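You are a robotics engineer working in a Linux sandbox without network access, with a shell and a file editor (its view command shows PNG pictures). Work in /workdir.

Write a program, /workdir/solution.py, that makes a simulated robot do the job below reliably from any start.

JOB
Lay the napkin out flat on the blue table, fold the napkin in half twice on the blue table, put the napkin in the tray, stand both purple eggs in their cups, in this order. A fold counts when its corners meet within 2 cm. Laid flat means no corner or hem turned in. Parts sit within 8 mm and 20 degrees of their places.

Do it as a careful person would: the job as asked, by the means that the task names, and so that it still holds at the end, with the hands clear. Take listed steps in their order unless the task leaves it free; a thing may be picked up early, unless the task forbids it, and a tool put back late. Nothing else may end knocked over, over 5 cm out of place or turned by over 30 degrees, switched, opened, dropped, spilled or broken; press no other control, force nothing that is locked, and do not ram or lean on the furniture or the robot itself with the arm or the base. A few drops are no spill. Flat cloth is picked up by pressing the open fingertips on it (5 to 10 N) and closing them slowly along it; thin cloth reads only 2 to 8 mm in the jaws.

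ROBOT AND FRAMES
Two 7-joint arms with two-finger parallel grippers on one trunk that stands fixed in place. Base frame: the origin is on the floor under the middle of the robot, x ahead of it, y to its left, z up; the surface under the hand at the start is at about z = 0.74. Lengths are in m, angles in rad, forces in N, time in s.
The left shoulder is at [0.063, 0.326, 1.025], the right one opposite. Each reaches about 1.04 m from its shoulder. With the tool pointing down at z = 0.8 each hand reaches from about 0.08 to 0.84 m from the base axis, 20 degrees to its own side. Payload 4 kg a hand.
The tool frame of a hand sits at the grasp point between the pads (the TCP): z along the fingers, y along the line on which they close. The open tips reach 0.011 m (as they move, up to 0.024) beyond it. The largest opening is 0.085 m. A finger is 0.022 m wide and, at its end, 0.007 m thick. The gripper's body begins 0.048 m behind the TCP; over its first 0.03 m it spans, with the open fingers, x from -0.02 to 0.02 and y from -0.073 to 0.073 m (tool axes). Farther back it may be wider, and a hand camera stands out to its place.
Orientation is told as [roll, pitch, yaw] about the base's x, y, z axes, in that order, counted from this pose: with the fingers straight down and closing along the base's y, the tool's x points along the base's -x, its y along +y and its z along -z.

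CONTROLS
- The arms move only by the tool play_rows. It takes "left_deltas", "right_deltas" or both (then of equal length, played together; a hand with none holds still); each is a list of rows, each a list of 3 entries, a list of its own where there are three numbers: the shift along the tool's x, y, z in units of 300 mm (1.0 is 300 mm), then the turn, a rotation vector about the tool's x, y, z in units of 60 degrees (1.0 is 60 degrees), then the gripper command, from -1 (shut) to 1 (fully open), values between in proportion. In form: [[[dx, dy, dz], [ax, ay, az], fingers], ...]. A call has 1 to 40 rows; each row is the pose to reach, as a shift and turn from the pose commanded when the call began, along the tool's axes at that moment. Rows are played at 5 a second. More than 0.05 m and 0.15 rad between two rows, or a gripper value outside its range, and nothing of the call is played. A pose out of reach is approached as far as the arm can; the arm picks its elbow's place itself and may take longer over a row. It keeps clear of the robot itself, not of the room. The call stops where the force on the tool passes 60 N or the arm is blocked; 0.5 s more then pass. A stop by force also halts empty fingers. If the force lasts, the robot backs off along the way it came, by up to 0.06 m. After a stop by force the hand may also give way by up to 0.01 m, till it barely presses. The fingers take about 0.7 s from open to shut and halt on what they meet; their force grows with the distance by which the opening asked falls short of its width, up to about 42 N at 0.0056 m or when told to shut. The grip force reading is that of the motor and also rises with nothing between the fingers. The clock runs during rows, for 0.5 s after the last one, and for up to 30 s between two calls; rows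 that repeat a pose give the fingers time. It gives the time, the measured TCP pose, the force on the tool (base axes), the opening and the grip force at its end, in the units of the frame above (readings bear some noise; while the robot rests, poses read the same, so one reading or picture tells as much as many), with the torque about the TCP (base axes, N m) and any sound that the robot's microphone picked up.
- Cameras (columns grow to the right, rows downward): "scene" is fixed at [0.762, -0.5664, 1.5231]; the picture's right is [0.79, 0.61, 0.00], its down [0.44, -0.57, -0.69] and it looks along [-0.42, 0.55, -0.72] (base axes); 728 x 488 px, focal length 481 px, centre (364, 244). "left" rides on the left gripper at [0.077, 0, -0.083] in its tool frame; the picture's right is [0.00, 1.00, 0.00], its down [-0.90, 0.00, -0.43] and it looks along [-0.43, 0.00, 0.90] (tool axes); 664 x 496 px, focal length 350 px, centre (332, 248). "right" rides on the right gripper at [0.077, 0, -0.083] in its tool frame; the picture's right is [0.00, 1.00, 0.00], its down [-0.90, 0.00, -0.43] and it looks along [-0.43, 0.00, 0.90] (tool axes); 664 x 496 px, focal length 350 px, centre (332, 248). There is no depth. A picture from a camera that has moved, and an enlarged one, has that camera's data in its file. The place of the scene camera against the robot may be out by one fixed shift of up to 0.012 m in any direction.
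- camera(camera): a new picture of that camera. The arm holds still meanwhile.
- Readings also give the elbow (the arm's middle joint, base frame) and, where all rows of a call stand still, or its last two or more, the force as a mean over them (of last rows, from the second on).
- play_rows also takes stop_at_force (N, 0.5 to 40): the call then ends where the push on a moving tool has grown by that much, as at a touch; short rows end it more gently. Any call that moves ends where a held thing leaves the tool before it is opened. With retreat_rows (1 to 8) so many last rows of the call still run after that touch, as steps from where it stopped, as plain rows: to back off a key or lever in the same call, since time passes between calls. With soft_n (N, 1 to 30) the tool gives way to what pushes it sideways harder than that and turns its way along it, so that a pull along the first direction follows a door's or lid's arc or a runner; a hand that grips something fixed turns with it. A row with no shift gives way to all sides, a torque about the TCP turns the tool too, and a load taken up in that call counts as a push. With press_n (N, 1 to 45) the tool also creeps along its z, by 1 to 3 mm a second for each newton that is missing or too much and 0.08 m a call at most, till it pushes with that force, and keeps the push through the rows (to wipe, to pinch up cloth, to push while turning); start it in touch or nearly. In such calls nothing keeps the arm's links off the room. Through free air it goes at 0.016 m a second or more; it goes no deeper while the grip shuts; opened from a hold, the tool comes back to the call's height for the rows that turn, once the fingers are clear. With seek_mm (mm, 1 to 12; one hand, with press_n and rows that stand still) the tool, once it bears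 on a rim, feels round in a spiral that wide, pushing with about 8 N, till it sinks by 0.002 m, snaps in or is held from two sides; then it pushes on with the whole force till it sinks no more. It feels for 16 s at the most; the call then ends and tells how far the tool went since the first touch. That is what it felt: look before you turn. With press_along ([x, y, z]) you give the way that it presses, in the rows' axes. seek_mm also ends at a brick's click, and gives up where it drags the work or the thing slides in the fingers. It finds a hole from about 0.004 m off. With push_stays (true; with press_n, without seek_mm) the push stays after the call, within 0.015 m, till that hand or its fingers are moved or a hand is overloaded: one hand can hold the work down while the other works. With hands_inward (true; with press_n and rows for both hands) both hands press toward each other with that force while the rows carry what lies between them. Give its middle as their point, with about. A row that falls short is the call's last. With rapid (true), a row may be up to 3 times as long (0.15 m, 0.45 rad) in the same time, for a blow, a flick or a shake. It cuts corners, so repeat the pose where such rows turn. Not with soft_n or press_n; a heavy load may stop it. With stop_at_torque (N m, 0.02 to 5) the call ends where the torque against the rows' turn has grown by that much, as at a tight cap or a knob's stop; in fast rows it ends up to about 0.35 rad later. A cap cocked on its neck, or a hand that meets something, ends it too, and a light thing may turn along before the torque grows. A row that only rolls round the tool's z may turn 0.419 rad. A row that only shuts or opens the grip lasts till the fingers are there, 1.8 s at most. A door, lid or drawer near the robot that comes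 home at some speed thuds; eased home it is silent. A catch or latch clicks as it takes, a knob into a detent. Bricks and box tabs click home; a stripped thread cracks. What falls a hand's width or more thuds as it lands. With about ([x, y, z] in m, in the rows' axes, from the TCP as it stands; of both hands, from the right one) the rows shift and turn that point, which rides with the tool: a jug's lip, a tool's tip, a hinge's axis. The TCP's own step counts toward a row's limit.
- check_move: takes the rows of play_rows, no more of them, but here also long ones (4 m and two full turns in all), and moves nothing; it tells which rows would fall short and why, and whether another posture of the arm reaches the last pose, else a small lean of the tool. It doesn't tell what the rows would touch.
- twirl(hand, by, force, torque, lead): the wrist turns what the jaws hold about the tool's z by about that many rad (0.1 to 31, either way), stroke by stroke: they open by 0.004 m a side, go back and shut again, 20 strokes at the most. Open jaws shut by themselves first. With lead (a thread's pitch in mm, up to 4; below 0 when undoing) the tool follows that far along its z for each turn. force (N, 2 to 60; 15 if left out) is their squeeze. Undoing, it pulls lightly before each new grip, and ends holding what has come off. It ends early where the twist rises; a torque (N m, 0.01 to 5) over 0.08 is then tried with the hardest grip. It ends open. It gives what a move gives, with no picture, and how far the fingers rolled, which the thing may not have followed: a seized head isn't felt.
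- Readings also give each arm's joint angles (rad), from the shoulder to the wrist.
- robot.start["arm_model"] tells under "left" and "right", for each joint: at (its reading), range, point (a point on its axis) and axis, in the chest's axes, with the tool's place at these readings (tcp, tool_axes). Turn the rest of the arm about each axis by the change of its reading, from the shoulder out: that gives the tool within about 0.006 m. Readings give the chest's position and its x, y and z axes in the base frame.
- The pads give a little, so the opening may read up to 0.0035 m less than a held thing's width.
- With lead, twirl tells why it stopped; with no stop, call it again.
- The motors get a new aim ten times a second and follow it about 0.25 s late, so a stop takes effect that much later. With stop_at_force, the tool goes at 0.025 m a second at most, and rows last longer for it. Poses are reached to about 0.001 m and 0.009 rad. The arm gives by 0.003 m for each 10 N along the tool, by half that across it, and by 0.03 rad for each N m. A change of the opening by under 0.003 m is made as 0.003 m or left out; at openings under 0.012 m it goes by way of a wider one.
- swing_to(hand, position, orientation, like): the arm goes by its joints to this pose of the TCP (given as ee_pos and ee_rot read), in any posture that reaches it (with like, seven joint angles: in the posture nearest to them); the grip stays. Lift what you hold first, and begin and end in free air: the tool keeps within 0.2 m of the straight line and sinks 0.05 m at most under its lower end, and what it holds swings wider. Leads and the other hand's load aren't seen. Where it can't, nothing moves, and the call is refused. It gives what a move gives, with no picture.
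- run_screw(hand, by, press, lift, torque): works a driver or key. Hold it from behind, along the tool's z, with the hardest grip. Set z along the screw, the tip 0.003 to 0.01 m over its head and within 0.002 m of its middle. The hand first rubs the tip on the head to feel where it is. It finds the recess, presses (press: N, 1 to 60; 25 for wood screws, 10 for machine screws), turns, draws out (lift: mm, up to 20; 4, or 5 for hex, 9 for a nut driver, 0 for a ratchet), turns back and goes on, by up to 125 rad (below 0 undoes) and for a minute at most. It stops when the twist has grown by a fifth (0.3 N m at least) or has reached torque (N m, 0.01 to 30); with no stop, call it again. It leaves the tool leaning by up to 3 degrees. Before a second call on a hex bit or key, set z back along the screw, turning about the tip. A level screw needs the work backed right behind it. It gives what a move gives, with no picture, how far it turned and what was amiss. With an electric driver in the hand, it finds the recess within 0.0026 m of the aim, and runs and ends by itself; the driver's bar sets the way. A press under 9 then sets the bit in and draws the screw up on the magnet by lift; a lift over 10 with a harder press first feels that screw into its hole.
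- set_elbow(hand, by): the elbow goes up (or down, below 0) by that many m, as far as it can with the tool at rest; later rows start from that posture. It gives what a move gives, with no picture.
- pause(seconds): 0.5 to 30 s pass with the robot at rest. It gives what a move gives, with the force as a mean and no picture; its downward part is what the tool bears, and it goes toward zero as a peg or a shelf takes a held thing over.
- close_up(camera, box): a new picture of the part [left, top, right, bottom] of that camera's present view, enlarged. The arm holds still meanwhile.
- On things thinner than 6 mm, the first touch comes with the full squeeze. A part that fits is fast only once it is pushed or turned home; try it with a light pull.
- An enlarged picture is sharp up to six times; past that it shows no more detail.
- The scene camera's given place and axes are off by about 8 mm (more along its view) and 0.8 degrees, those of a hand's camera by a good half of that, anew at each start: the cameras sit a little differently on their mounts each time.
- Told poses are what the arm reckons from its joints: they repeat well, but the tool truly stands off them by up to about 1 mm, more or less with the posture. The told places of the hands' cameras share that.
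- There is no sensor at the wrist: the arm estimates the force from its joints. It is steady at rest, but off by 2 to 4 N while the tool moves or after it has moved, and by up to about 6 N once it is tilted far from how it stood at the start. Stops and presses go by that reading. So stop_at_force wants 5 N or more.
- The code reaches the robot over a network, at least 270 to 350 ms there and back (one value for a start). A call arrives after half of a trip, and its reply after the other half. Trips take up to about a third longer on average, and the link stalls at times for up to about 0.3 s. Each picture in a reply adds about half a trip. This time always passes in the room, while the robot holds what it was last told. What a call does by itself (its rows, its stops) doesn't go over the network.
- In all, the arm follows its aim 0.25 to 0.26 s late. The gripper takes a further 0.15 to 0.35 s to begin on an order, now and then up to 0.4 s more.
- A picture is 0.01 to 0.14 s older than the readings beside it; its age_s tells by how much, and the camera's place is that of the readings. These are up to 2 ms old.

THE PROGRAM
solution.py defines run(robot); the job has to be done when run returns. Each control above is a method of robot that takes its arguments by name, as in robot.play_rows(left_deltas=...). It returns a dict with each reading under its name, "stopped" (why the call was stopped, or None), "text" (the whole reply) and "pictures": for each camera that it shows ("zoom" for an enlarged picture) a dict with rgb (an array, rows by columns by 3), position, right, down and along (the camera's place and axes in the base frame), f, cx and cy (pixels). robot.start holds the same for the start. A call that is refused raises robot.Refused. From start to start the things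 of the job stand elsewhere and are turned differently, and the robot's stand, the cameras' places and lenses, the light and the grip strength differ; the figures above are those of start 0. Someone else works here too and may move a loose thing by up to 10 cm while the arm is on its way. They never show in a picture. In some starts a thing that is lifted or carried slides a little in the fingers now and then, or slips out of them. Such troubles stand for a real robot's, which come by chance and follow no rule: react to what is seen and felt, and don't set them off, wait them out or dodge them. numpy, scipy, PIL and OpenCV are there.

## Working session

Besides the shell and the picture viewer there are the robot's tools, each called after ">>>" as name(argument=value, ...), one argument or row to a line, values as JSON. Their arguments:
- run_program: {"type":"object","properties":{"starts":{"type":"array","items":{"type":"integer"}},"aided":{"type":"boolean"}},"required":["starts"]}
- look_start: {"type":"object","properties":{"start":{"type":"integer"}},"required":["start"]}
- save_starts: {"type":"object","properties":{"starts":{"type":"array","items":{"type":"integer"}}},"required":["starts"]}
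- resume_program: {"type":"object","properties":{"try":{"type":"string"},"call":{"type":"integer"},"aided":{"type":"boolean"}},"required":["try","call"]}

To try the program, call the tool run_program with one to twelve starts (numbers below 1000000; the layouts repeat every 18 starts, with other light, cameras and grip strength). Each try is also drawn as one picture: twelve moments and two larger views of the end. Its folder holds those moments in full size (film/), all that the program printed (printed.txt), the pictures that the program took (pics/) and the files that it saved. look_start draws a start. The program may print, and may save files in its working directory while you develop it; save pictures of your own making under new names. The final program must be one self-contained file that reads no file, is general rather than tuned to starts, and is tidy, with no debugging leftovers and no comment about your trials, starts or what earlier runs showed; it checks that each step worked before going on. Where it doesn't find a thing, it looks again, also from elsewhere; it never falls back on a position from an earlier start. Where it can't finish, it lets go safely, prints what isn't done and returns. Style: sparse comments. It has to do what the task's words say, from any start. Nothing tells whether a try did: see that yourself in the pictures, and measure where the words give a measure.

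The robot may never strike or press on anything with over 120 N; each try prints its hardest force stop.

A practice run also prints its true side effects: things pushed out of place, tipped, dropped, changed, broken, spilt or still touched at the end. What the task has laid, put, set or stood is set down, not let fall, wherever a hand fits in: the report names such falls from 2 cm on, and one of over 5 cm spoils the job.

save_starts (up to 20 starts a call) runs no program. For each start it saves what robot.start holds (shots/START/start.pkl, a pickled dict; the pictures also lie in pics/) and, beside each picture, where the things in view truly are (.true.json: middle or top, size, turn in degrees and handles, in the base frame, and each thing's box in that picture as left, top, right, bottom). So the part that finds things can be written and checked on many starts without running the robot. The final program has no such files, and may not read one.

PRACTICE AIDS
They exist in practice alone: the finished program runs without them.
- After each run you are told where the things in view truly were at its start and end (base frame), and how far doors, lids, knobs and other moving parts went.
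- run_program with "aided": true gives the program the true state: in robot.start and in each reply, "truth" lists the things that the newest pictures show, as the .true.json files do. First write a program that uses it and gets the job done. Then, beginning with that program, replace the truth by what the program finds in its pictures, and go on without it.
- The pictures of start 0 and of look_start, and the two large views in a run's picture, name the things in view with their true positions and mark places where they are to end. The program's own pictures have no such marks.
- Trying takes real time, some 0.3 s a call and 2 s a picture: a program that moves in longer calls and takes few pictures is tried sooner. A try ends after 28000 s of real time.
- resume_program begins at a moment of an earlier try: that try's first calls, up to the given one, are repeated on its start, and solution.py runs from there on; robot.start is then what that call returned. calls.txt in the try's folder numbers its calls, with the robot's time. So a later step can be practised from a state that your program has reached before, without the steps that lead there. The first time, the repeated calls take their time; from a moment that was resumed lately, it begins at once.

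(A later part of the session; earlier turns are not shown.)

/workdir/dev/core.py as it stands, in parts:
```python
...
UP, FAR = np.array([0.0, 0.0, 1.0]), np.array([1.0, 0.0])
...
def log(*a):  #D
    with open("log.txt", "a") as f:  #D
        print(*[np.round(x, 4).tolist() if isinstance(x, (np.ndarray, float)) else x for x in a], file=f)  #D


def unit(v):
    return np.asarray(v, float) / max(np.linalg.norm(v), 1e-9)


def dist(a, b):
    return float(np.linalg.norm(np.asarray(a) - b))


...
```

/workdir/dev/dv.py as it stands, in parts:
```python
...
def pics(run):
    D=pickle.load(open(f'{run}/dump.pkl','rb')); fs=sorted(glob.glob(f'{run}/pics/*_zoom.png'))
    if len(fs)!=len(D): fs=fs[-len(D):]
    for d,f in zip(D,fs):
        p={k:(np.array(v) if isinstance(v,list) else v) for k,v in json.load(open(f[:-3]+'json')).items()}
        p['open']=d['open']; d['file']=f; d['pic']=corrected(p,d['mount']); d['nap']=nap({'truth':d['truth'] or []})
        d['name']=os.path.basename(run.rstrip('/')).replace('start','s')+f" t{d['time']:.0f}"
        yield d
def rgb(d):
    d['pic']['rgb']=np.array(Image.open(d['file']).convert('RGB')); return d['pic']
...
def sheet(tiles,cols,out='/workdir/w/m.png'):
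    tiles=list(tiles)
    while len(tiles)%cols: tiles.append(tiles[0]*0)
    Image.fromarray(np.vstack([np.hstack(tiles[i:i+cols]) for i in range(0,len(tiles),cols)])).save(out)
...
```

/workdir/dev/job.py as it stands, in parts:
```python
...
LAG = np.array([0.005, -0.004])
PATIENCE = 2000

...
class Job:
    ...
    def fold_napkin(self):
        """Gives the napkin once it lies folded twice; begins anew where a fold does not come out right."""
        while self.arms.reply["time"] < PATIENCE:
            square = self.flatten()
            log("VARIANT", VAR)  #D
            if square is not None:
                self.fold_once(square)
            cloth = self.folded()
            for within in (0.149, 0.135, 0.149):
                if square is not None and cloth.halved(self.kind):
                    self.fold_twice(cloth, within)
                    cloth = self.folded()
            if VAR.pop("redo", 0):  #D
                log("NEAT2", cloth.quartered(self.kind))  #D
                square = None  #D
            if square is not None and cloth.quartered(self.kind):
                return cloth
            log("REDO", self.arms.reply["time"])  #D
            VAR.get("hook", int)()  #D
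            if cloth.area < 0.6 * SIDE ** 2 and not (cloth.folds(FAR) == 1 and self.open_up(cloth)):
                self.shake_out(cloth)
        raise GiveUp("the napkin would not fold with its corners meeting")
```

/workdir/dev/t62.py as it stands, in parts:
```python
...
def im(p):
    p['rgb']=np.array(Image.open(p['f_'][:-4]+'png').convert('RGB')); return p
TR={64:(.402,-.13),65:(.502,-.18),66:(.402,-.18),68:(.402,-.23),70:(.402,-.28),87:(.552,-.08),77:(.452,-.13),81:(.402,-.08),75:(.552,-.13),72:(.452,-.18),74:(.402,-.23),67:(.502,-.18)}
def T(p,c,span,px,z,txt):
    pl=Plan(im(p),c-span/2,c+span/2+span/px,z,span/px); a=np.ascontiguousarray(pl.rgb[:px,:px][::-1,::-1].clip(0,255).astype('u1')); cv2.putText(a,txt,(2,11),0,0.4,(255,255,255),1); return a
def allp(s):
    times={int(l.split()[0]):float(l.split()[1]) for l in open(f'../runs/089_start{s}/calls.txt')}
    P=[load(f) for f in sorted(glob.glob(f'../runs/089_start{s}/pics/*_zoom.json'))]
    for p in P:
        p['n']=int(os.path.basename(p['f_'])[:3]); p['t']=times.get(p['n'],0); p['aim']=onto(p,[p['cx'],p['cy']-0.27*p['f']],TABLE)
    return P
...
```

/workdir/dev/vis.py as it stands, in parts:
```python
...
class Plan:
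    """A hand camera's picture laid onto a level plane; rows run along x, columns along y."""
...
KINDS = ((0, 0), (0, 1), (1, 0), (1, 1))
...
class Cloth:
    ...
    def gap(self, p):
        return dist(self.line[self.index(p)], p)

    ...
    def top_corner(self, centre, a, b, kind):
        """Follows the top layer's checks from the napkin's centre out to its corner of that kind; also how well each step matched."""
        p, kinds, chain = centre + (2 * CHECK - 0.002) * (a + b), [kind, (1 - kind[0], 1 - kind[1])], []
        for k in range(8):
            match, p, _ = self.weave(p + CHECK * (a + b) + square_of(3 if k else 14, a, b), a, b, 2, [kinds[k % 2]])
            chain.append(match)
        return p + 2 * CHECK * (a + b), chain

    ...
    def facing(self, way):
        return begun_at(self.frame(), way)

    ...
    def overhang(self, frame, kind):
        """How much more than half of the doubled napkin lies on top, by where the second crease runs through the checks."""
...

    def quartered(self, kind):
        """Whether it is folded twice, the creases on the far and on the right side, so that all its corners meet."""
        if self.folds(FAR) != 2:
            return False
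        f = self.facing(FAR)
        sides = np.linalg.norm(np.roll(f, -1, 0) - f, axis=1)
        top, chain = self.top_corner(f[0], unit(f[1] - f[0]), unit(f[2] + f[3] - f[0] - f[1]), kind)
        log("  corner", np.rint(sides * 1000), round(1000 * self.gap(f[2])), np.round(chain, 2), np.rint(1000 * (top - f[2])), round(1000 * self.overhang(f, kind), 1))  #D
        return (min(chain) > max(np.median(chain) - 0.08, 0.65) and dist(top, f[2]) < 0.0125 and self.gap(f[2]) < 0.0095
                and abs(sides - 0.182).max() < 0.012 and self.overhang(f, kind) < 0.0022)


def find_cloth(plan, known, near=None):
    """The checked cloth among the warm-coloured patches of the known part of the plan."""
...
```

```bash
cd /workdir/dev; cp final_089.py ../solution.py; for d in ../runs/090_*; do echo $d; grep -E "^STATE|  corner \[|Error|GiveUp|stopped" $d/log.txt | grep -v ZeroDiv | cut -c1-150; done
```

```text
../runs/090_start18
../runs/090_start19
   ! 270.5 stopped in row 23 (left hand): the force on the tool changed by as much as was asked; the commanded pose now lies on the row's line, as far
  corner [176.0, 183.0, 180.0, 177.0] 6 [0.99, 0.99, 0.99, 0.99, 0.99, 0.98, 0.94, 0.95] [2.0, -10.0] -4.0
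STATE start 310.3 gap 15 [[-3,-7,8],[-2,0,2],[0,0,1],[-3,-12,9]] [297.0, 302.0] True
  corner [176.0, 184.0, 180.0, 177.0] 5 [0.99, 0.99, 0.99, 0.99, 0.99, 0.98, 0.98, 0.98] [3.0, -10.0] -4.1
STATE H 334.6 gap 15 [[-3,-8,8],[-1,0,2],[0,0,1],[-3,-12,10]] [297.0, 304.0] True
  corner [192.0, 204.0, 179.0, 176.0] 3 [0.98, 0.97, 0.98, 0.95, 0.97, 0.96, 0.97, 0.96] [2.0, -1.0] 4.6
STATE S 350.6 gap 25 [[-20,3,3],[-1,1,2],[0,0,1],[-24,3,6]] [278.0, 318.0] False
  corner [192.0, 204.0, 179.0, 176.0] 4 [0.98, 0.97, 0.98, 0.95, 0.97, 0.96, 0.97, 0.96] [2.0, -1.0] 4.6
STATE P 365.9 gap 25 [[-20,2,3],[0,0,2],[0,0,1],[-24,2,6]] [278.0, 319.0] False
../runs/090_start20
   ! 183.6 stopped in row 22 (left hand): the force on the tool changed by as much as was asked; the commanded pose now lies on the row's line, as far
  corner [176.0, 183.0, 182.0, 174.0] 9 [0.99, 0.99, 0.86, 0.37, -0.11, 0.78, 0.99, 0.96] [14.0, -4.0] -3.4
STATE start 223.9 gap 133 [[-8,-9,6],[-1,-5,5],[0,0,1],[119,-47,12]] [297.0, 307.0] False
  corner [176.0, 183.0, 181.0, 175.0] 9 [0.99, 0.99, 0.86, 0.36, -0.1, 0.77, 0.98, 0.97] [14.0, -4.0] -3.4
STATE P 240.1 gap 133 [[-8,-9,6],[-1,-5,5],[0,0,1],[119,-47,12]] [297.0, 307.0] False
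  corner [176.0, 185.0, 181.0, 174.0] 8 [0.99, 0.99, 0.86, 0.35, -0.11, 0.76, 0.99, 0.99] [15.0, -3.0] -3.0
STATE H 260.0 gap 133 [[-8,-7,5],[0,-4,5],[0,0,1],[119,-47,12]] [297.0, 308.0] False
  corner [175.0, 187.0, 181.0, 174.0] 7 [0.99, 0.97, 0.54, -0.11, 0.3, 0.97, 0.98, 0.99] [15.0, -3.0] -3.0
STATE S 273.0 gap 145 [[-9,-7,8],[0,-4,6],[0,0,1],[127,-57,11]] [284.0, 322.0] False
../runs/090_start21
  corner [183.0, 181.0, 187.0, 179.0] 14 [0.98, 0.98, 0.99, 0.96, 0.48, 0.01, -0.01, 0.03] [16.0, -1.0] 0.5
STATE start 282.3 gap 69 [[0,0,1],[3,-9,2],[4,-12,1],[64,22,7]] [392.0, 400.0] False
  corner [186.0, 182.0, 181.0, 178.0] 6 [0.97, 0.98, 0.99, 0.95, 0.53, 0.24, 0.61, 0.77] [16.0, -1.0] 0.6
STATE S 298.5 gap 67 [[-5,14,2],[-1,3,2],[0,0,1],[60,29,10]] [393.0, 391.0] False
  corner [186.0, 182.0, 181.0, 178.0] 6 [0.97, 0.98, 0.99, 0.95, 0.54, 0.25, 0.62, 0.8] [16.0, -1.0] 1.4
STATE P 311.2 gap 68 [[0,0,1],[4,-10,2],[5,-13,1],[65,16,10]] [388.0, 404.0] False
   ! 325.4 stopped in row 17 (left hand): the force on the tool changed by as much as was asked; the commanded pose now lies on the row's line, as far
  corner [185.0, 190.0, 183.0, 173.0] 6 [0.98, 0.98, 0.99, 0.98, 0.91, 0.96, 0.72, 0.95] [16.0, -4.0] 6.1
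STATE H 340.1 gap 45 [[-11,14,3],[-1,4,2],[0,0,1],[33,21,11]] [393.0, 405.0] False
../runs/090_start26
   ! 31.3 stopped in row 3 (left hand): the held thing left the tool; the commanded pose is now the measured one
   ! 71.7 stopped in row 9 (left hand): the force on the tool changed by as much as was asked; the commanded pose now lies on the row's line, as far a
    raise GiveUp("time")  #D
<run_path>.GiveUp: time
../runs/090_start27
  corner [177.0, 180.0, 180.0, 181.0] 3 [0.99, 0.99, 0.99, 0.98, 0.98, 0.98, 0.98, 0.96] [9.0, 1.0] 0.1
STATE start 271.5 gap 16 [[0,-5,3],[0,0,2],[0,0,1],[10,3,12]] [283.0, 452.0] True
  corner [178.0, 180.0, 180.0, 181.0] 3 [0.99, 0.99, 0.99, 0.98, 0.98, 0.99, 0.98, 0.96] [8.0, -0.0] 0.0
STATE P 288.0 gap 15 [[1,-5,3],[0,-1,2],[0,0,1],[10,2,12]] [282.0, 452.0] True
  corner [178.0, 181.0, 179.0, 180.0] 3 [0.99, 0.99, 0.99, 0.98, 0.98, 0.99, 0.98, 0.97] [8.0, -0.0] -0.9
STATE H 309.0 gap 14 [[1,-4,3],[0,-1,2],[0,0,1],[8,1,13]] [283.0, 453.0] True
  corner [177.0, 180.0, 180.0, 181.0] 2 [0.99, 0.99, 0.99, 0.99, 0.98, 0.98, 0.98, 0.98] [3.0, -0.0] 0.1
STATE S 323.9 gap 12 [[0,-3,4],[0,0,2],[0,0,1],[4,1,12]] [259.0, 475.0] True
../runs/090_start28
   ! 213.8 stopped in row 17 (left hand): the force on the tool changed by as much as was asked; the commanded pose now lies on the row's line, as far
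   ! 221.5 stopped in row 19 (left hand): the force on the tool changed by as much as was asked; the commanded pose now lies on the row's line, as far
  corner [179.0, 195.0, 185.0, 179.0] 8 [0.98, 0.98, 0.98, 0.98, 0.99, 0.95, 0.95, 0.97] [1.0, -17.0] -6.7
STATE start 253.8 gap 21 [[0,0,1],[7,-7,2],[6,-5,1],[-7,-19,5]] [295.0, 417.0] False
STATE S 269.7 gap 27 [[0,0,1],[16,-11,2],[15,-9,1],[-11,-15,2]] [278.0, 430.0] False
../runs/090_start29
   ! 233.0 stopped in row 23 (left hand): the force on the tool changed by as much as was asked; the commanded pose now lies on the row's line, as far
  corner [178.0, 180.0, 178.0, 178.0] 1 [0.99, 0.99, 0.99, 0.99, 0.99, 0.99, 0.99, 0.99] [5.0, -5.0] -4.0
STATE start 260.9 gap 12 [[0,-3,4],[2,-3,2],[0,0,1],[5,-7,10]] [340.0, 346.0] True
  corner [178.0, 180.0, 178.0, 178.0] 1 [0.99, 0.99, 0.99, 0.99, 0.99, 0.99, 0.99, 0.99] [4.0, -4.0] -3.7
STATE H 284.8 gap 12 [[0,-3,4],[1,-4,2],[0,0,1],[4,-7,10]] [341.0, 347.0] True
  corner [178.0, 181.0, 177.0, 177.0] 1 [0.99, 0.99, 0.99, 0.99, 0.99, 0.99, 0.99, 0.99] [0.0, -1.0] -2.0
STATE S 298.4 gap 8 [[0,-2,3],[2,-4,2],[0,0,1],[-2,-4,8]] [328.0, 359.0] True
  corner [178.0, 181.0, 177.0, 178.0] 1 [0.99, 0.99, 0.99, 0.99, 0.99, 0.99, 0.99, 0.99] [0.0, -1.0] -1.6
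STATE P 311.4 gap 8 [[0,-2,3],[2,-4,2],[0,0,1],[-2,-4,8]] [328.0, 359.0] True
../runs/090_start34
   ! 101.6 stopped in row 5 (right hand): the force on the tool changed by as much as was asked; the commanded pose now lies on the row's line, as far
  corner [180.0, 181.0, 183.0, 179.0] 2 [0.99, 0.99, 0.99, 0.99, 0.98, 0.99, 0.99, 0.99] [1.0, -7.0] -1.7
STATE start 301.0 gap 11 [[0,-7,10],[0,0,1],[1,3,5],[4,2,6]] [286.0, 261.0] True
  corner [180.0, 181.0, 182.0, 179.0] 3 [0.99, 0.99, 0.99, 0.99, 0.98, 0.99, 0.99, 0.99] [1.0, -8.0] -1.6
STATE P 317.4 gap 11 [[0,-7,10],[0,0,1],[1,3,5],[4,2,6]] [286.0, 261.0] True
  corner [180.0, 181.0, 183.0, 179.0] 3 [0.99, 0.99, 0.99, 0.99, 0.98, 0.99, 0.99, 0.98] [-1.0, -9.0] -2.0
STATE H 337.7 gap 12 [[-3,-7,8],[0,0,1],[1,4,5],[3,2,5]] [287.0, 261.0] True
  corner [179.0, 182.0, 183.0, 179.0] 4 [0.99, 0.99, 0.99, 0.99, 0.98, 0.99, 0.99, 0.98] [-1.0, -8.0] -1.2
STATE S 351.7 gap 14 [[-3,-7,11],[0,0,1],[2,5,5],[4,3,6]] [266.0, 283.0] True
../runs/090_start36
  corner [181.0, 189.0, 180.0, 179.0] 6 [0.99, 0.99, 0.99, 0.99, 0.99, 0.98, 0.96, 0.97] [1.0, -8.0] -1.0
STATE start 277.8 gap 15 [[-10,-4,6],[-2,2,2],[0,0,1],[-10,-7,9]] [301.0, 352.0] True
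  corner [181.0, 192.0, 179.0, 178.0] 7 [0.99, 0.99, 0.99, 0.99, 0.98, 0.98, 0.97, 0.98] [2.0, -5.0] -0.5
STATE S 298.1 gap 15 [[-11,-4,6],[-2,2,2],[0,0,1],[-13,-4,8]] [278.0, 380.0] True
  corner [182.0, 192.0, 179.0, 178.0] 7 [0.99, 0.99, 0.99, 0.99, 0.98, 0.98, 0.98, 0.98] [2.0, -5.0] -0.6
STATE P 317.6 gap 14 [[-11,-3,6],[-1,3,2],[0,0,1],[-12,-3,8]] [277.0, 379.0] True
  corner [182.0, 191.0, 178.0, 179.0] 6 [0.99, 0.99, 0.99, 0.99, 0.98, 0.98, 0.98, 0.98] [2.0, -5.0] -1.8
STATE H 342.1 gap 15 [[-11,-4,6],[-2,3,2],[0,0,1],[-13,-4,8]] [278.0, 380.0] True
../runs/090_start37
  corner [184.0, 188.0, 181.0, 179.0] 5 [0.99, 0.99, 0.99, 0.99, 0.99, 0.99, 0.98, 0.98] [4.0, -3.0] 0.5
STATE start 217.6 gap 10 [[-5,-3,6],[0,1,2],[0,0,1],[-5,-3,9]] [292.0, 299.0] True
  corner [184.0, 188.0, 181.0, 178.0] 4 [0.99, 0.99, 0.98, 0.99, 0.99, 0.98, 0.98, 0.98] [4.0, -3.0] 0.9
STATE H 243.4 gap 10 [[-6,-3,6],[0,1,2],[0,0,1],[-6,-3,8]] [293.0, 300.0] True
  corner [183.0, 188.0, 180.0, 180.0] 2 [0.99, 0.99, 0.99, 0.99, 0.98, 0.98, 0.98, 0.98] [1.0, -2.0] 0.6
STATE S 257.1 gap 11 [[-5,-3,6],[0,2,2],[0,0,1],[-8,-2,9]] [272.0, 317.0] True
  corner [183.0, 188.0, 180.0, 180.0] 2 [0.99, 0.99, 0.99, 0.99, 0.98, 0.97, 0.98, 0.98] [1.0, -3.0] 0.5
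STATE P 269.4 gap 11 [[-6,-3,6],[0,2,2],[0,0,1],[-8,-2,9]] [272.0, 317.0] True
../runs/090_start39
  corner [177.0, 184.0, 182.0, 176.0] 3 [0.99, 0.99, 0.99, 0.99, 0.99, 0.99, 0.99, 0.99] [7.0, -2.0] -0.8
STATE start 255.3 gap 10 [[2,0,5],[1,0,2],[0,0,1],[5,-1,10]] [393.0, 403.0] True
  corner [177.0, 184.0, 181.0, 176.0] 3 [0.99, 0.99, 0.99, 0.99, 0.99, 0.99, 0.99, 0.99] [7.0, -2.0] -1.1
STATE P 270.9 gap 10 [[1,-1,5],[1,0,2],[0,0,1],[5,-2,10]] [393.0, 403.0] True
  corner [177.0, 184.0, 182.0, 175.0] 4 [0.99, 0.99, 0.99, 0.99, 0.99, 0.99, 0.99, 0.99] [6.0, -3.0] -0.6
STATE H 291.6 gap 9 [[1,0,4],[0,0,2],[0,0,1],[3,-1,9]] [394.0, 404.0] True
  corner [192.0, 201.0, 180.0, 177.0] 1 [0.98, 0.99, 0.98, 0.98, 0.97, 0.97, 0.97, 0.98] [2.0, 1.0] 6.6
STATE S 307.6 gap 25 [[0,0,1],[18,-8,1],[17,-8,1],[-4,2,6]] [362.0, 425.0] False
```

```bash
cd /workdir/dev; cat > t63.py <<'E'
exec(open('t62.py').read().split("if __name__")[0])
G={64:15,65:25,66:13,68:15,70:25,87:12,77:14,81:16,75:12,72:18,74:22,67:0}
def meas(cl):
    f=cl.facing(FAR); sides=np.linalg.norm(np.roll(f,-1,0)-f,axis=1)
    R=[(cl.top_corner(f[0],unit(f[1]-f[0]),unit(f[2]+f[3]-f[0]-f[1]),k),k) for k in KINDS]
    (top,chain),k=max(R,key=lambda r:np.mean(r[0][1]))
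    return f"sides {np.rint(sides*1000).astype(int).tolist()} gap {1000*cl.gap(f[2]):.1f} chain {np.round(chain[-3:],2).tolist()} min {min(chain):.2f} top {np.rint(1000*(top-f[2])).astype(int).tolist()} {1000*dist(top,f[2]):.1f} over {1000*cl.overhang(f,k):.1f}"
import sys
tiles=[]
for s in map(int,sys.argv[1:]):
    P=allp(s); tr=np.array(TR[s])
    hi=[p for p in P if p['position'][2]>1.2 and p['n']>45]
    ov=[p for p in hi if dist(p['aim'],tr)>0.25 and p['aim'][1]>tr[1]]
    last=ov[-1]; after=[p for p in hi if p['n']>last['n'] and dist(p['aim'],tr)<0.08]
    pl=Plan(im(last),last['aim']-0.3,last['aim']+0.3,0.741); cl=find_cloth(pl,pl.seen&(pl.grid[...,1]>tr[1]+0.145)&(pl.grid[...,0]>tr[0]-0.195))
    print(s,G[s],meas(cl),'| tray visits',sum(1 for a,b in zip(hi,hi[1:]) if dist(b['aim'],tr)<0.08 and dist(a['aim'],tr)>0.25))
E
python t63.py 65 70 74 72 64 66 > ../w/a.txt & python t63.py 68 87 77 81 75 > ../w/b.txt; wait; cat ../w/a.txt ../w/b.txt
```

```text
65 25 sides [178, 181, 180, 180] gap 2.5 chain [0.99, 0.99, 0.96] min 0.96 top [8, -7] 10.4 over -3.7 | tray visits 1
70 25 sides [180, 187, 189, 180] gap 6.1 chain [0.99, 0.99, 0.98] min 0.98 top [14, -12] 18.3 over 0.4 | tray visits 1
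74 22 sides [179, 181, 184, 180] gap 4.8 chain [0.98, 0.98, 0.94] min 0.94 top [16, -20] 25.8 over 1.0 | tray visits 1
72 18 sides [180, 181, 179, 180] gap 3.7 chain [0.99, 0.99, 0.98] min 0.98 top [3, -6] 6.9 over -5.0 | tray visits 1
64 15 sides [180, 185, 181, 179] gap 2.1 chain [0.99, 0.98, 0.97] min 0.97 top [19, -19] 26.6 over 13.8 | tray visits 1
66 13 sides [183, 181, 183, 178] gap 2.6 chain [0.99, 0.99, 0.99] min 0.98 top [16, -4] 16.9 over 1.8 | tray visits 1
68 15 sides [177, 180, 177, 178] gap 3.0 chain [0.99, 0.98, 0.98] min 0.98 top [2, -7] 7.5 over -5.7 | tray visits 1
87 12 sides [178, 183, 184, 180] gap 4.5 chain [0.98, 0.98, 0.97] min 0.97 top [18, -21] 27.1 over 13.5 | tray visits 1
77 14 sides [180, 183, 184, 174] gap 3.3 chain [0.99, 0.98, 0.97] min 0.97 top [-1, -23] 23.3 over 13.8 | tray visits 1
81 16 sides [182, 187, 182, 183] gap 4.8 chain [0.99, 0.99, 0.99] min 0.99 top [18, -20] 27.1 over 0.6 | tray visits 1
75 12 sides [175, 180, 182, 178] gap 1.9 chain [0.99, 0.99, 0.97] min 0.97 top [20, -3] 20.1 over -2.1 | tray visits 2
```

```bash
cd /workdir/dev; cat > t64.py <<'E'
exec(open('t62.py').read().split("if __name__")[0])
tiles=[]
for s in (67,81):
    P=allp(s); tr=np.array(TR[s])
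    ov=[p for p in P if p['position'][2]>1.2 and p['n']>45 and dist(p['aim'],tr)>0.25 and p['aim'][1]>tr[1]]
    print(s,len(ov))
    row=[T(p,np.array([max(tr[0]-0.155,0.31)+0.15,tr[1]+0.38]),0.56,120,0.741,f"{s}.{i}") for i,p in enumerate(ov)][:65]
    tiles+=row+[row[0]*0]*(-len(row)%13)
sheet(tiles,13)
E
python t64.py
```

```text
67 67
81 62
```

View /workdir/w/m.png

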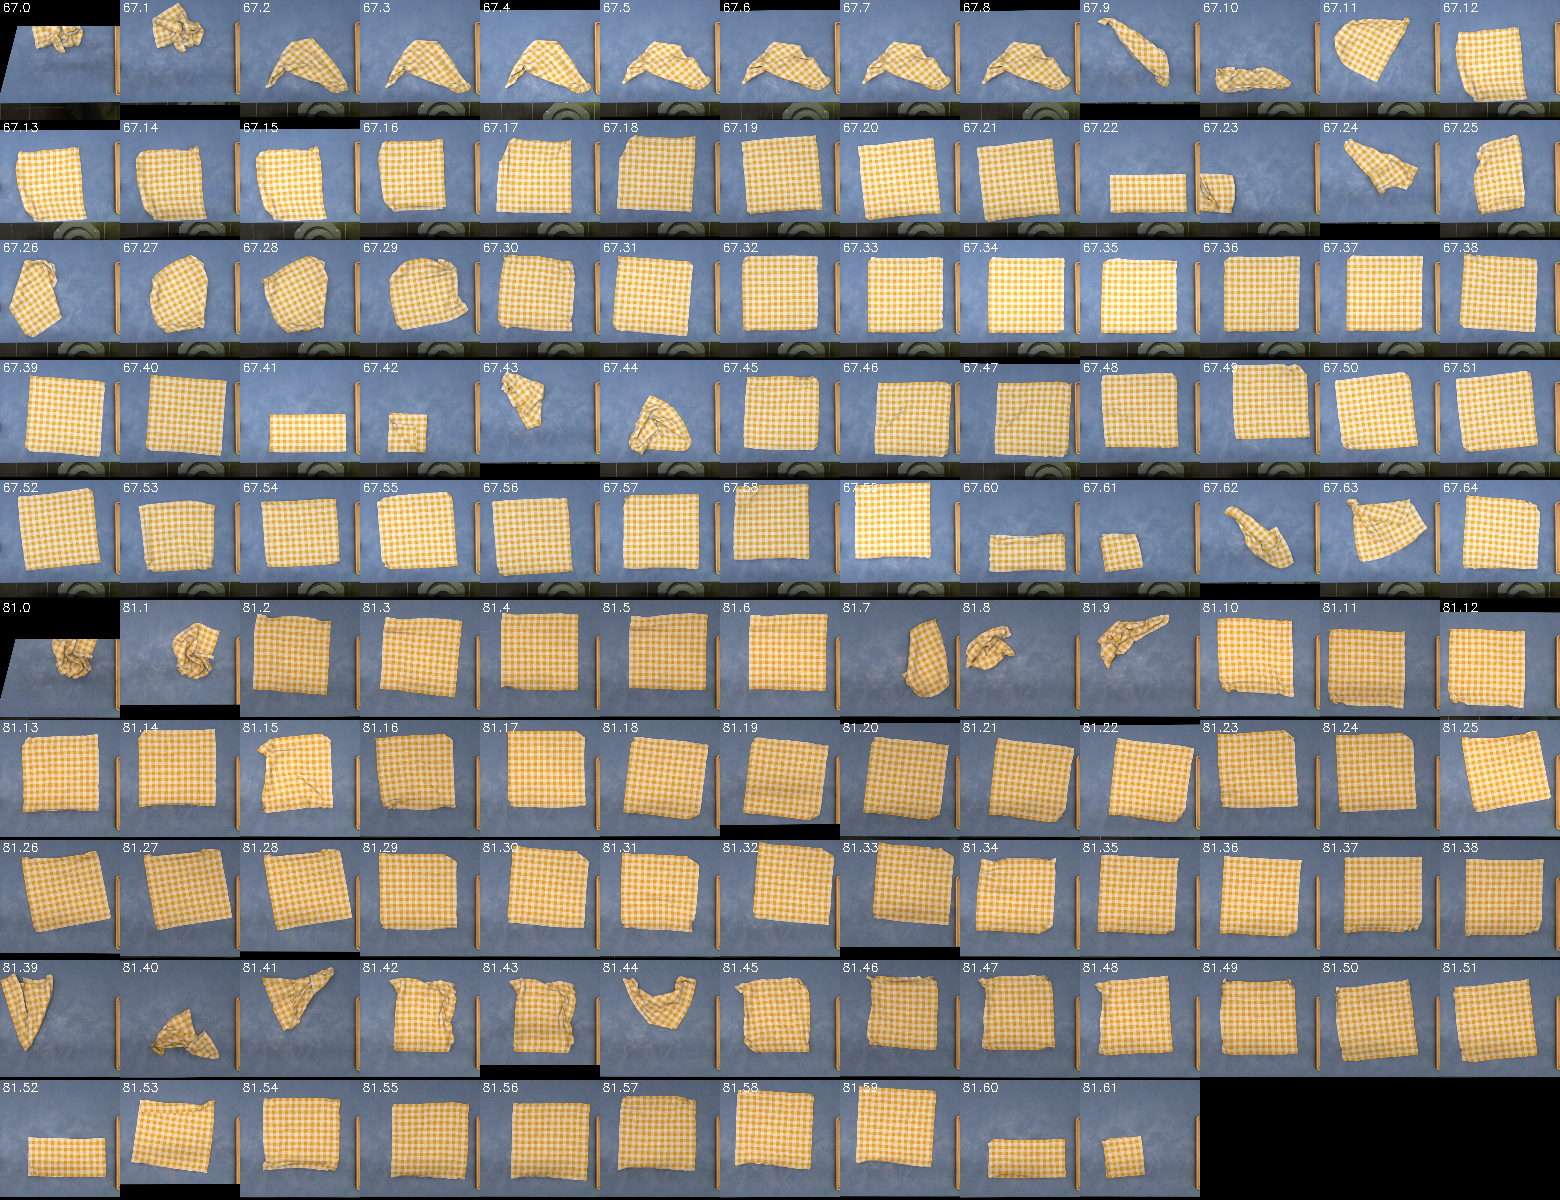

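```bash
cd /workdir/dev; sed -i 's/(top,chain),k=max(R,key=lambda r:np.mean(r\[0\]\[1\]))/(top,chain),k=min(R,key=lambda r:dist(r[0][0],f[2])+(np.mean(r[0][1])<0.85))/' t63.py; python t63.py 65 70 74 72 64 66 > ../w/a.txt & python t63.py 68 87 77 81 75 > ../w/b.txt; wait; cat ../w/a.txt ../w/b.txt
cat > t65.py <<'E'
from dv import *
import re
for r in sorted(glob.glob('../runs/090*')):
    L=open(r+'/log.txt').read(); m=re.search(r'KIND \((\d), (\d)\)',L)
    if not m: continue
    k=tuple(map(int,m.groups())); ds=list(pics(r)); out=[]
    i=[i for i,d in enumerate(ds) if d['tag']=='side'][0]
    C=np.array(ds[i]['nap']['own_corners']); c=np.array(ds[i]['nap']['centre'][:2])
    for d in ds[i-1:i+1]:
        pl=Plan(rgb(d),c-0.2,c+0.2,0.741); cl=find_cloth(pl,pl.seen&(abs(pl.grid-c).max(2)<0.125))
        f=cl.facing(FAR); top,chain=cl.top_corner(f[0],unit(f[1]-f[0]),unit(f[2]+f[3]-f[0]-f[1]),k)
        out+=[np.rint(1000*(top-f[2])),np.round(chain[-2:],2),round(1000*cl.gap(f[2]))]
    print(r[-2:],round(1000*max(dist(p,q) for p in C for q in C)),round(1000*np.ptp(C[:,2])),*out)
E
python t65.py
```

```text
65 25 sides [178, 181, 180, 180] gap 2.5 chain [0.99, 0.99, 0.96] min 0.96 top [8, -7] 10.4 over -3.7 | tray visits 1
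70 25 sides [180, 187, 189, 180] gap 6.1 chain [0.99, 0.99, 0.98] min 0.98 top [0, -11] 10.5 over -0.4 | tray visits 1
74 22 sides [179, 181, 184, 180] gap 4.8 chain [0.98, 0.94, 0.96] min 0.94 top [2, -6] 6.7 over 0.5 | tray visits 1
72 18 sides [180, 181, 179, 180] gap 3.7 chain [0.99, 0.99, 0.98] min 0.98 top [3, -6] 6.9 over -5.0 | tray visits 1
64 15 sides [180, 185, 181, 179] gap 2.1 chain [0.97, 0.97, 0.98] min 0.97 top [4, -8] 9.1 over -0.9 | tray visits 1
66 13 sides [183, 181, 183, 178] gap 2.6 chain [0.99, 0.99, 0.98] min 0.98 top [1, -5] 5.2 over 1.5 | tray visits 1
68 15 sides [177, 180, 177, 178] gap 3.0 chain [0.99, 0.98, 0.98] min 0.98 top [2, -7] 7.5 over -5.7 | tray visits 1
87 12 sides [178, 183, 184, 180] gap 4.5 chain [0.98, 0.97, 0.96] min 0.96 top [3, -7] 7.2 over 0.6 | tray visits 1
77 14 sides [180, 183, 184, 174] gap 3.3 chain [0.98, 0.98, 0.98] min 0.98 top [-1, -8] 8.3 over 0.8 | tray visits 1
81 16 sides [182, 187, 182, 183] gap 4.8 chain [0.99, 0.99, 0.97] min 0.97 top [1, -9] 9.0 over -1.1 | tray visits 1
75 12 sides [175, 180, 182, 178] gap 1.9 chain [0.99, 0.96, 0.97] min 0.96 top [6, -6] 8.8 over -2.5 | tray visits 2
19 15 8 [  2. -10.] [0.94 0.95] 6 [  1. -13.] [0.94 0.75] 5
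20 133 11 [14. -3.] [0.99 0.96] 9 [13. -7.] [0.99 0.92] 10
21 69 6 [15.  2.] [0.07 0.15] 9 [ 15. -31.] [0.1  0.57] 6
27 16 11 [9. 0.] [0.97 0.96] 3 [ 6. -4.] [0.98 0.97] 2
28 21 4 [  1. -16.] [0.95 0.97] 8 [  1. -20.] [0.92 0.97] 9
29 12 9 [ 5. -4.] [0.99 0.99] 1 [  4. -10.] [0.98 0.99] 4
34 11 9 [ 1. -8.] [0.99 0.99] 2 [ -1. -13.] [1.   0.88] 4
36 15 8 [ 2. -7.] [0.96 0.98] 6 [ -0. -11.] [0.95 0.81] 10
37 10 8 [ 3. -3.] [0.98 0.98] 4 [ 2. -6.] [0.99 0.86] 8
39 10 9 [ 6. -2.] [0.99 0.99] 3 [ 5. -6.] [0.99 0.84] 4
```

```bash
cd /workdir/dev; for s in 44 46 47 48 50 51 52; do echo $s; grep -E "^TRAY|landmark|held" ../runs/083_start$s/log.txt | tail -6 | cut -c1-120; done; grep -A1 -hE "landmark" ../runs/088_start{54,55,56,57,58,60,61,62,71}/log.txt | tail -5
python - <<'E'
def sub(f,a,b):
    s=open(f).read(); assert s.count(a)==1,(f,a,s.count(a)); open(f,'w').write(s.replace(a,b))
sub('vis.py','def quartered(self, kind):','def quartered(self, kind, strict=False):')
sub('vis.py','''        return (min(chain) > max(np.median(chain) - 0.08, 0.65) and dist(top, f[2]) < 0.0125 and self.gap(f[2]) < 0.0095
''','''        curl, short, blunt = (0.035, 0.0098, 0.0075) if strict else (0.08, 0.0125, 0.0095)
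        return (min(chain) > max(np.median(chain) - curl, 0.65) and dist(top, f[2]) < short and self.gap(f[2]) < blunt
''')
sub('job.py','PATIENCE = 2000','''# Seconds after which a fold is judged with less margin, and after which the folding is given up.
STRICTNESS, PATIENCE = 3000, 8000''')
sub('job.py','if square is not None and cloth.quartered(self.kind):','if square is not None and cloth.quartered(self.kind, self.arms.reply["time"] < STRICTNESS):')
E
```

```text
44
TRAY 357.2 gap 15 open 0.25 true off [1.0, 0.0] seen [4.0, 1.0]
  landmark 0.94 -0.15 [-1.0, -2.0]
  @held gap 15 true [1.0, 0.0] seen [2.0, -1.0] yaw None
TRAY 369.6 gap 16 open 0.25 true off [2.0, 0.0] seen [4.0, 2.0]
  landmark 0.98 -0.15 [-1.0, -2.0]
  @held gap 16 true [2.0, 0.0] seen [2.0, -0.0] yaw None
46
  landmark 0.75 -0.2 [4.0, -1.0]
  @held gap 12 true [-5.0, 9.0] seen [-7.0, 5.0] yaw None
  landmark 0.75 -0.15 [4.0, -2.0]
  @held gap 11 true [1.0, 3.0] seen [-0.0, -1.0] yaw None
TRAY 324.3 gap 11 open 0.25 true off [1.0, 4.0] seen [5.0, 6.0]
  landmark 0.98 -0.1 [-5.0, -4.0]
47
TRAY 358.9 gap 12 open 0.25 true off [-2.0, 0.0] seen [2.0, -1.0]
  landmark 0.98 -0.05 [-3.0, 3.0]
  @held gap 12 true [-2.0, 0.0] seen [-1.0, 2.0] yaw None
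TRAY 371.9 gap 11 open 0.25 true off [-2.0, -2.0] seen [3.0, -3.0]
  landmark 0.99 -0.05 [-3.0, 3.0]
  @held gap 11 true [-2.0, -2.0] seen [0.0, 1.0] yaw None
48
TRAY 305.3 gap 32 open 0.25 true off [-1.0, -3.0] seen [0.0, 5.0]
  landmark 0.98 -0.05 [-2.0, -3.0]
  @held gap 32 true [-1.0, -3.0] seen [-2.0, 2.0] yaw None
TRAY 317.3 gap 31 open 0.27 true off [2.0, -4.0] seen [5.0, 2.0]
  landmark 0.99 0.0 [-4.0, -1.0]
  @held gap 31 true [2.0, -4.0] seen [1.0, 1.0] yaw None
50
  landmark 0.88 -0.05 [9.0, -0.0]
  @held gap 72 true [-8.0, 2.0] seen [-5.0, 2.0] yaw None
  landmark 0.88 0.0 [9.0, 0.0]
  @held gap 72 true [-5.0, 0.0] seen [-1.0, -1.0] yaw None
TRAY 389.9 gap 72 open 0.26 true off [-4.0, 0.0] seen [-2.0, 2.0]
  landmark 0.98 0.05 [2.0, -1.0]
51
TRAY 461.4 gap 9 open 0.25 true off [-1.0, 3.0] seen [2.0, -0.0]
  landmark 0.99 0.0 [-1.0, 2.0]
  @held gap 9 true [-1.0, 3.0] seen [1.0, 2.0] yaw None
TRAY 474.5 gap 10 open 0.25 true off [-1.0, 3.0] seen [2.0, -0.0]
  landmark 0.99 0.0 [-1.0, 2.0]
  @held gap 10 true [-1.0, 3.0] seen [1.0, 2.0] yaw None
52
TRAY 363.7 gap 53 open 0.25 true off [-1.0, -2.0] seen [2.0, -4.0]
  landmark 0.99 -0.15 [-2.0, 1.0]
  @held gap 53 true [-1.0, -2.0] seen [0.0, -2.0] yaw None
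TRAY 375.8 gap 53 open 0.25 true off [-2.0, 0.0] seen [2.0, -1.0]
  landmark 0.99 -0.05 [-2.0, 0.0]
  @held gap 53 true [-2.0, 0.0] seen [-0.0, -1.0] yaw None
  @held seen [-2.0, -1.0]
  landmark 0.92 -0.05 [1.0, -6.0]
  @held seen [-0.0, -0.0]
  landmark 0.95 -0.05 [-3.0, -3.0]
  @held seen [0.0, 3.0]
```

```bash
cd /workdir/dev; ls; grep -n "share < " job2.py; grep -n "STRICTNESS\|PATIENCE" *.py | grep -v final_; grep -n "def quartered" -A32 vis.py
```

```text
base.py
build.sh
cal30.py
chain.py
clear.py
clear2.py
core.py
core_v68.py
core_v88.py
crop.py
cy.py
dbg.py
dv.py
e1.py
e10.py
e11.py
e12.py
e13.py
e14.py
e15.py
e16.py
e17.py
e18.py
e19.py
e2.py
e20.py
e21.py
e22.py
e23.py
e24.py
e25.py
e26.py
e27.py
e28.py
e29.py
e3.py
e30.py
e31.py
e32.py
e33.py
e34.py
e35.py
e4.py
e5.py
e6.py
e7.py
e8.py
e9.py
egg.py
egg_old.py
el.sh
f2.sh
fin.py
final_089.py
fl.sh
fo.sh
fp.sh
fq.sh
head.py
ids.py
job.py
job2.py
job2_052.py
job2_old.py
job2_v53.py
job2_v57.py
job2_v68.py
job2_v70.py
job2_v82.py
job2_v83.py
job2_v86.py
job2_v88.py
job_021.py
job_045.py
job_047.py
job_052.py
job_old.py
job_v53.py
job_v57.py
job_v68.py
job_v70.py
job_v72.py
job_v75.py
job_v76.py
job_v77.py
job_v78.py
job_v79.py
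job_v80.py
job_v81.py
job_v82.py
job_v83.py
job_v86.py
job_v88.py
last.sh
lg.sh
log.txt
m1.py
m10.py
m11.py
m12.py
m13.py
m14.py
m2.py
m3.py
m4.py
m5.py
m6.py
m7.py
m8.py
m9.py
mk.py
mkcal.py
mkres.py
mock.py
mont.py
pl.py
pts.py
rb.sh
sm.sh
stack.py
stag.txt
strip.py
strip_pics.py
t1.py
t10.py
t11.py
t12.py
t13.py
t14.py
t15.py
t16.py
t17.py
t18.py
t19.py
t2.py
t20.py
t21.py
t22.py
t23.py
t24.py
t25.py
t26.py
t27.py
t28.py
t3.py
t30.py
t31.py
t32.py
t33.py
t34.py
t35.py
t36.py
t37.py
t38.py
t39.py
t4.py
t40.py
t41.py
t42.py
t43.py
t44.py
t45.py
t46.py
t47.py
t48.py
t49.py
t5.py
t50.py
t51.py
t52.py
t53.py
t54.py
t55.py
t56.py
t57.py
t58.py
t59.py
t6.py
t60.py
t61.py
t62.py
t63.py
t64.py
t65.py
t7.py
t8.py
t9.py
tail.py
times.py
tops.py
undef.py
util.py
vis.py
vis0.py
vis_052.py
vis_v68.py
vis_v70.py
vis_v82.py
vis_v83.py
vis_v86.py
vis_v88.py
x.py
90:            if share < 0.8 or not nudges:
91:                return cloth, share < 1.1
job.py:18:STRICTNESS, PATIENCE = 3000, 8000
job.py:404:            if not choice or stuck > 3 or A.reply["time"] > PATIENCE:
job.py:558:        while self.arms.reply["time"] < PATIENCE:
job.py:571:            if square is not None and cloth.quartered(self.kind, self.arms.reply["time"] < STRICTNESS):
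job2.py:107:                if self.arms.reply["time"] > PATIENCE:
job2_v68.py:64:        while self.arms.reply["time"] < PATIENCE + 200:
job2_v70.py:65:        while self.arms.reply["time"] < PATIENCE + 200:
job2_v82.py:65:        while self.arms.reply["time"] < PATIENCE + 200:
job2_v83.py:107:                if self.arms.reply["time"] > PATIENCE:
job2_v86.py:107:                if self.arms.reply["time"] > PATIENCE:
job2_v88.py:107:                if self.arms.reply["time"] > PATIENCE:
job_v68.py:16:PATIENCE = 2000
job_v68.py:359:            if not choice or stuck > 3 or A.reply["time"] > PATIENCE:
job_v68.py:508:        while self.arms.reply["time"] < PATIENCE:
job_v70.py:16:PATIENCE = 2000
job_v70.py:386:            if not choice or stuck > 3 or A.reply["time"] > PATIENCE:
job_v70.py:520:        while self.arms.reply["time"] < PATIENCE:
job_v72.py:15:PATIENCE = 2000
job_v72.py:386:            if not choice or stuck > 3 or A.reply["time"] > PATIENCE:
job_v72.py:537:        while self.arms.reply["time"] < PATIENCE:
job_v75.py:15:PATIENCE = 2000
job_v75.py:386:            if not choice or stuck > 3 or A.reply["time"] > PATIENCE:
job_v75.py:581:        while self.arms.reply["time"] < PATIENCE:
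job_v76.py:15:PATIENCE = 2000
job_v76.py:386:            if not choice or stuck > 3 or A.reply["time"] > PATIENCE:
job_v76.py:552:        while self.arms.reply["time"] < PATIENCE:
job_v77.py:15:PATIENCE = 2000
job_v77.py:368:            if not choice or stuck > 3 or A.reply["time"] > PATIENCE:
job_v77.py:500:        while self.arms.reply["time"] < PATIENCE:
job_v78.py:15:PATIENCE = 2000
job_v78.py:368:            if not choice or stuck > 3 or A.reply["time"] > PATIENCE:
job_v78.py:515:        while self.arms.reply["time"] < PATIENCE:
job_v79.py:15:PATIENCE = 2000
job_v79.py:370:            if not choice or stuck > 3 or A.reply["time"] > PATIENCE:
job_v79.py:519:        while self.arms.reply["time"] < PATIENCE:
job_v80.py:15:PATIENCE = 2000
job_v80.py:371:            if not choice or stuck > 3 or A.reply["time"] > PATIENCE:
job_v80.py:523:        while self.arms.reply["time"] < PATIENCE:
job_v81.py:15:PATIENCE = 2000
job_v81.py:397:            if not choice or stuck > 3 or A.reply["time"] > PATIENCE:
job_v81.py:551:        while self.arms.reply["time"] < PATIENCE:
job_v82.py:15:PATIENCE = 2000
job_v82.py:387:            if not choice or stuck > 3 or A.reply["time"] > PATIENCE:
job_v82.py:543:        while self.arms.reply["time"] < PATIENCE:
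job_v83.py:17:PATIENCE = 700
job_v83.py:395:            if not choice or stuck > 3 or A.reply["time"] > PATIENCE:
job_v83.py:550:        while self.arms.reply["time"] < PATIENCE:
job_v86.py:17:PATIENCE = 700
job_v86.py:397:            if not choice or stuck > 3 or A.reply["time"] > PATIENCE:
job_v86.py:557:        while self.arms.reply["time"] < PATIENCE:
job_v88.py:17:PATIENCE = 1300
job_v88.py:402:            if not choice or stuck > 3 or A.reply["time"] > PATIENCE:
job_v88.py:556:        while self.arms.reply["time"] < PATIENCE:
m13.py:4:    global PATIENCE
m13.py:5:    PATIENCE = 950
284:    def quartered(self, kind, strict=False):
285-        """Whether it is folded twice, the creases on the far and on the right side, so that all its corners meet."""
286-        if self.folds(FAR) != 2:
287-            return False
288-        f = self.facing(FAR)
289-        sides = np.linalg.norm(np.roll(f, -1, 0) - f, axis=1)
290-        top, chain = self.top_corner(f[0], unit(f[1] - f[0]), unit(f[2] + f[3] - f[0] - f[1]), kind)
291-        log("  corner", np.rint(sides * 1000), round(1000 * self.gap(f[2])), np.round(chain, 2), np.rint(1000 * (top - f[2])), round(1000 * self.overhang(f, kind), 1))  #D
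292-        curl, short, blunt = (0.035, 0.0098, 0.0075) if strict else (0.08, 0.0125, 0.0095)
293-        return (min(chain) > max(np.median(chain) - curl, 0.65) and dist(top, f[2]) < short and self.gap(f[2]) < blunt
294-                and abs(sides - 0.182).max() < 0.012 and self.overhang(f, kind) < 0.0022)
295-
296-
297-def find_cloth(plan, known, near=None):
298-    """The checked cloth among the warm-coloured patches of the known part of the plan."""
299-    known = known & plan.seen
300-    if known.mean() < 0.1:
301-        return None
302-    table = np.percentile(plan.warm[known], 10)
303-    checks = abs(plan.warm - cv2.blur(plan.warm, plan.disc(0.03).shape)) > 0.08
304-    yellow = (plan.rgb[..., 1] > 1.4 * plan.rgb[..., 2]) & (plan.rgb[..., 0] > plan.rgb[..., 1])
305-    blobs = plan.blobs(plan.opened(known & (plan.warm > table + 0.17), 0.003), 0.001)
306-    blobs = [b for b in blobs if checks[b].mean() > 0.2 and yellow[b].mean() > 0.08]
307-    if near is not None:
308-        blobs.sort(key=lambda b: np.linalg.norm(plan.grid[b] - near, axis=1).min())
309-    return Cloth(plan, ndimage.binary_fill_holes(blobs[0]), known) if blobs else None
310-
311-
312-def find_cloth_in_tray(pic, tray, way, hand=(0, 0)):
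313-    """The napkin on the tray's floor, where its white and yellow checks differ from the wood, but for the part round the hand."""
314-    plan = Plan(pic, tray - 0.22, tray + 0.22, TRAY_FLOOR + 0.005)
315-    u, v = (plan.grid - tray) @ way, (plan.grid - tray) @ perp(way)
316-    floor = plan.seen & (abs(u) < TRAY[0] / 2 - 0.012) & (abs(v) < TRAY[1] / 2 - 0.012)
```

```bash
cd /workdir/dev; cat strip.py; cat t62.py; cmp final_089.py ../solution.py && echo same
```

```text
import re,sys
src="".join(open('/workdir/dev/'+f).read() for f in ('head.py','core.py','vis.py','egg.py','job.py','job2.py','fin.py'))
src="".join(l for l in src.splitlines(True) if not l.rstrip().endswith('#D'))
src=re.sub(r'\n{4,}','\n\n\n',src).strip()+"\n"
open(sys.argv[1],'w').write(src)
from dv import *
def load(f):
    p={k:(np.array(v) if isinstance(v,list) else v) for k,v in json.load(open(f)).items()}; p['f_']=f; return p
def im(p):
    p['rgb']=np.array(Image.open(p['f_'][:-4]+'png').convert('RGB')); return p
TR={64:(.402,-.13),65:(.502,-.18),66:(.402,-.18),68:(.402,-.23),70:(.402,-.28),87:(.552,-.08),77:(.452,-.13),81:(.402,-.08),75:(.552,-.13),72:(.452,-.18),74:(.402,-.23),67:(.502,-.18)}
def T(p,c,span,px,z,txt):
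    pl=Plan(im(p),c-span/2,c+span/2+span/px,z,span/px); a=np.ascontiguousarray(pl.rgb[:px,:px][::-1,::-1].clip(0,255).astype('u1')); cv2.putText(a,txt,(2,11),0,0.4,(255,255,255),1); return a
def allp(s):
    times={int(l.split()[0]):float(l.split()[1]) for l in open(f'../runs/089_start{s}/calls.txt')}
    P=[load(f) for f in sorted(glob.glob(f'../runs/089_start{s}/pics/*_zoom.json'))]
    for p in P:
        p['n']=int(os.path.basename(p['f_'])[:3]); p['t']=times.get(p['n'],0); p['aim']=onto(p,[p['cx'],p['cy']-0.27*p['f']],TABLE)
    return P
if __name__=='__main__':
    tiles=[]
    for s in (65,70,74,72):
        P=allp(s); tr=np.array(TR[s])
        hi=[p for p in P if p['position'][2]>1.2 and p['t']>80]
        ov=[p for p in hi if dist(p['aim'],tr)>0.25 and p['aim'][1]>tr[1]]
        last=ov[-1]; after=[p for p in hi if p['n']>last['n'] and dist(p['aim'],tr)<0.08]
        pl=Plan(im(last),last['aim']-0.3,last['aim']+0.3,0.741); cl=find_cloth(pl,pl.seen&(pl.grid[...,1]>tr[1]+0.145))
        tiles+=[T(last,cl.middle,0.26,400,0.741,f"{s} n{last['n']} t{last['t']:.0f}"),T(after[1],tr,0.26,400,0.748,f"n{after[1]['n']}"),T(after[-1],tr,0.26,400,0.748,f"n{after[-1]['n']}")]
        print(s,[(p['n'],p['t']) for p in after])
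    sheet(tiles,3)
same
```

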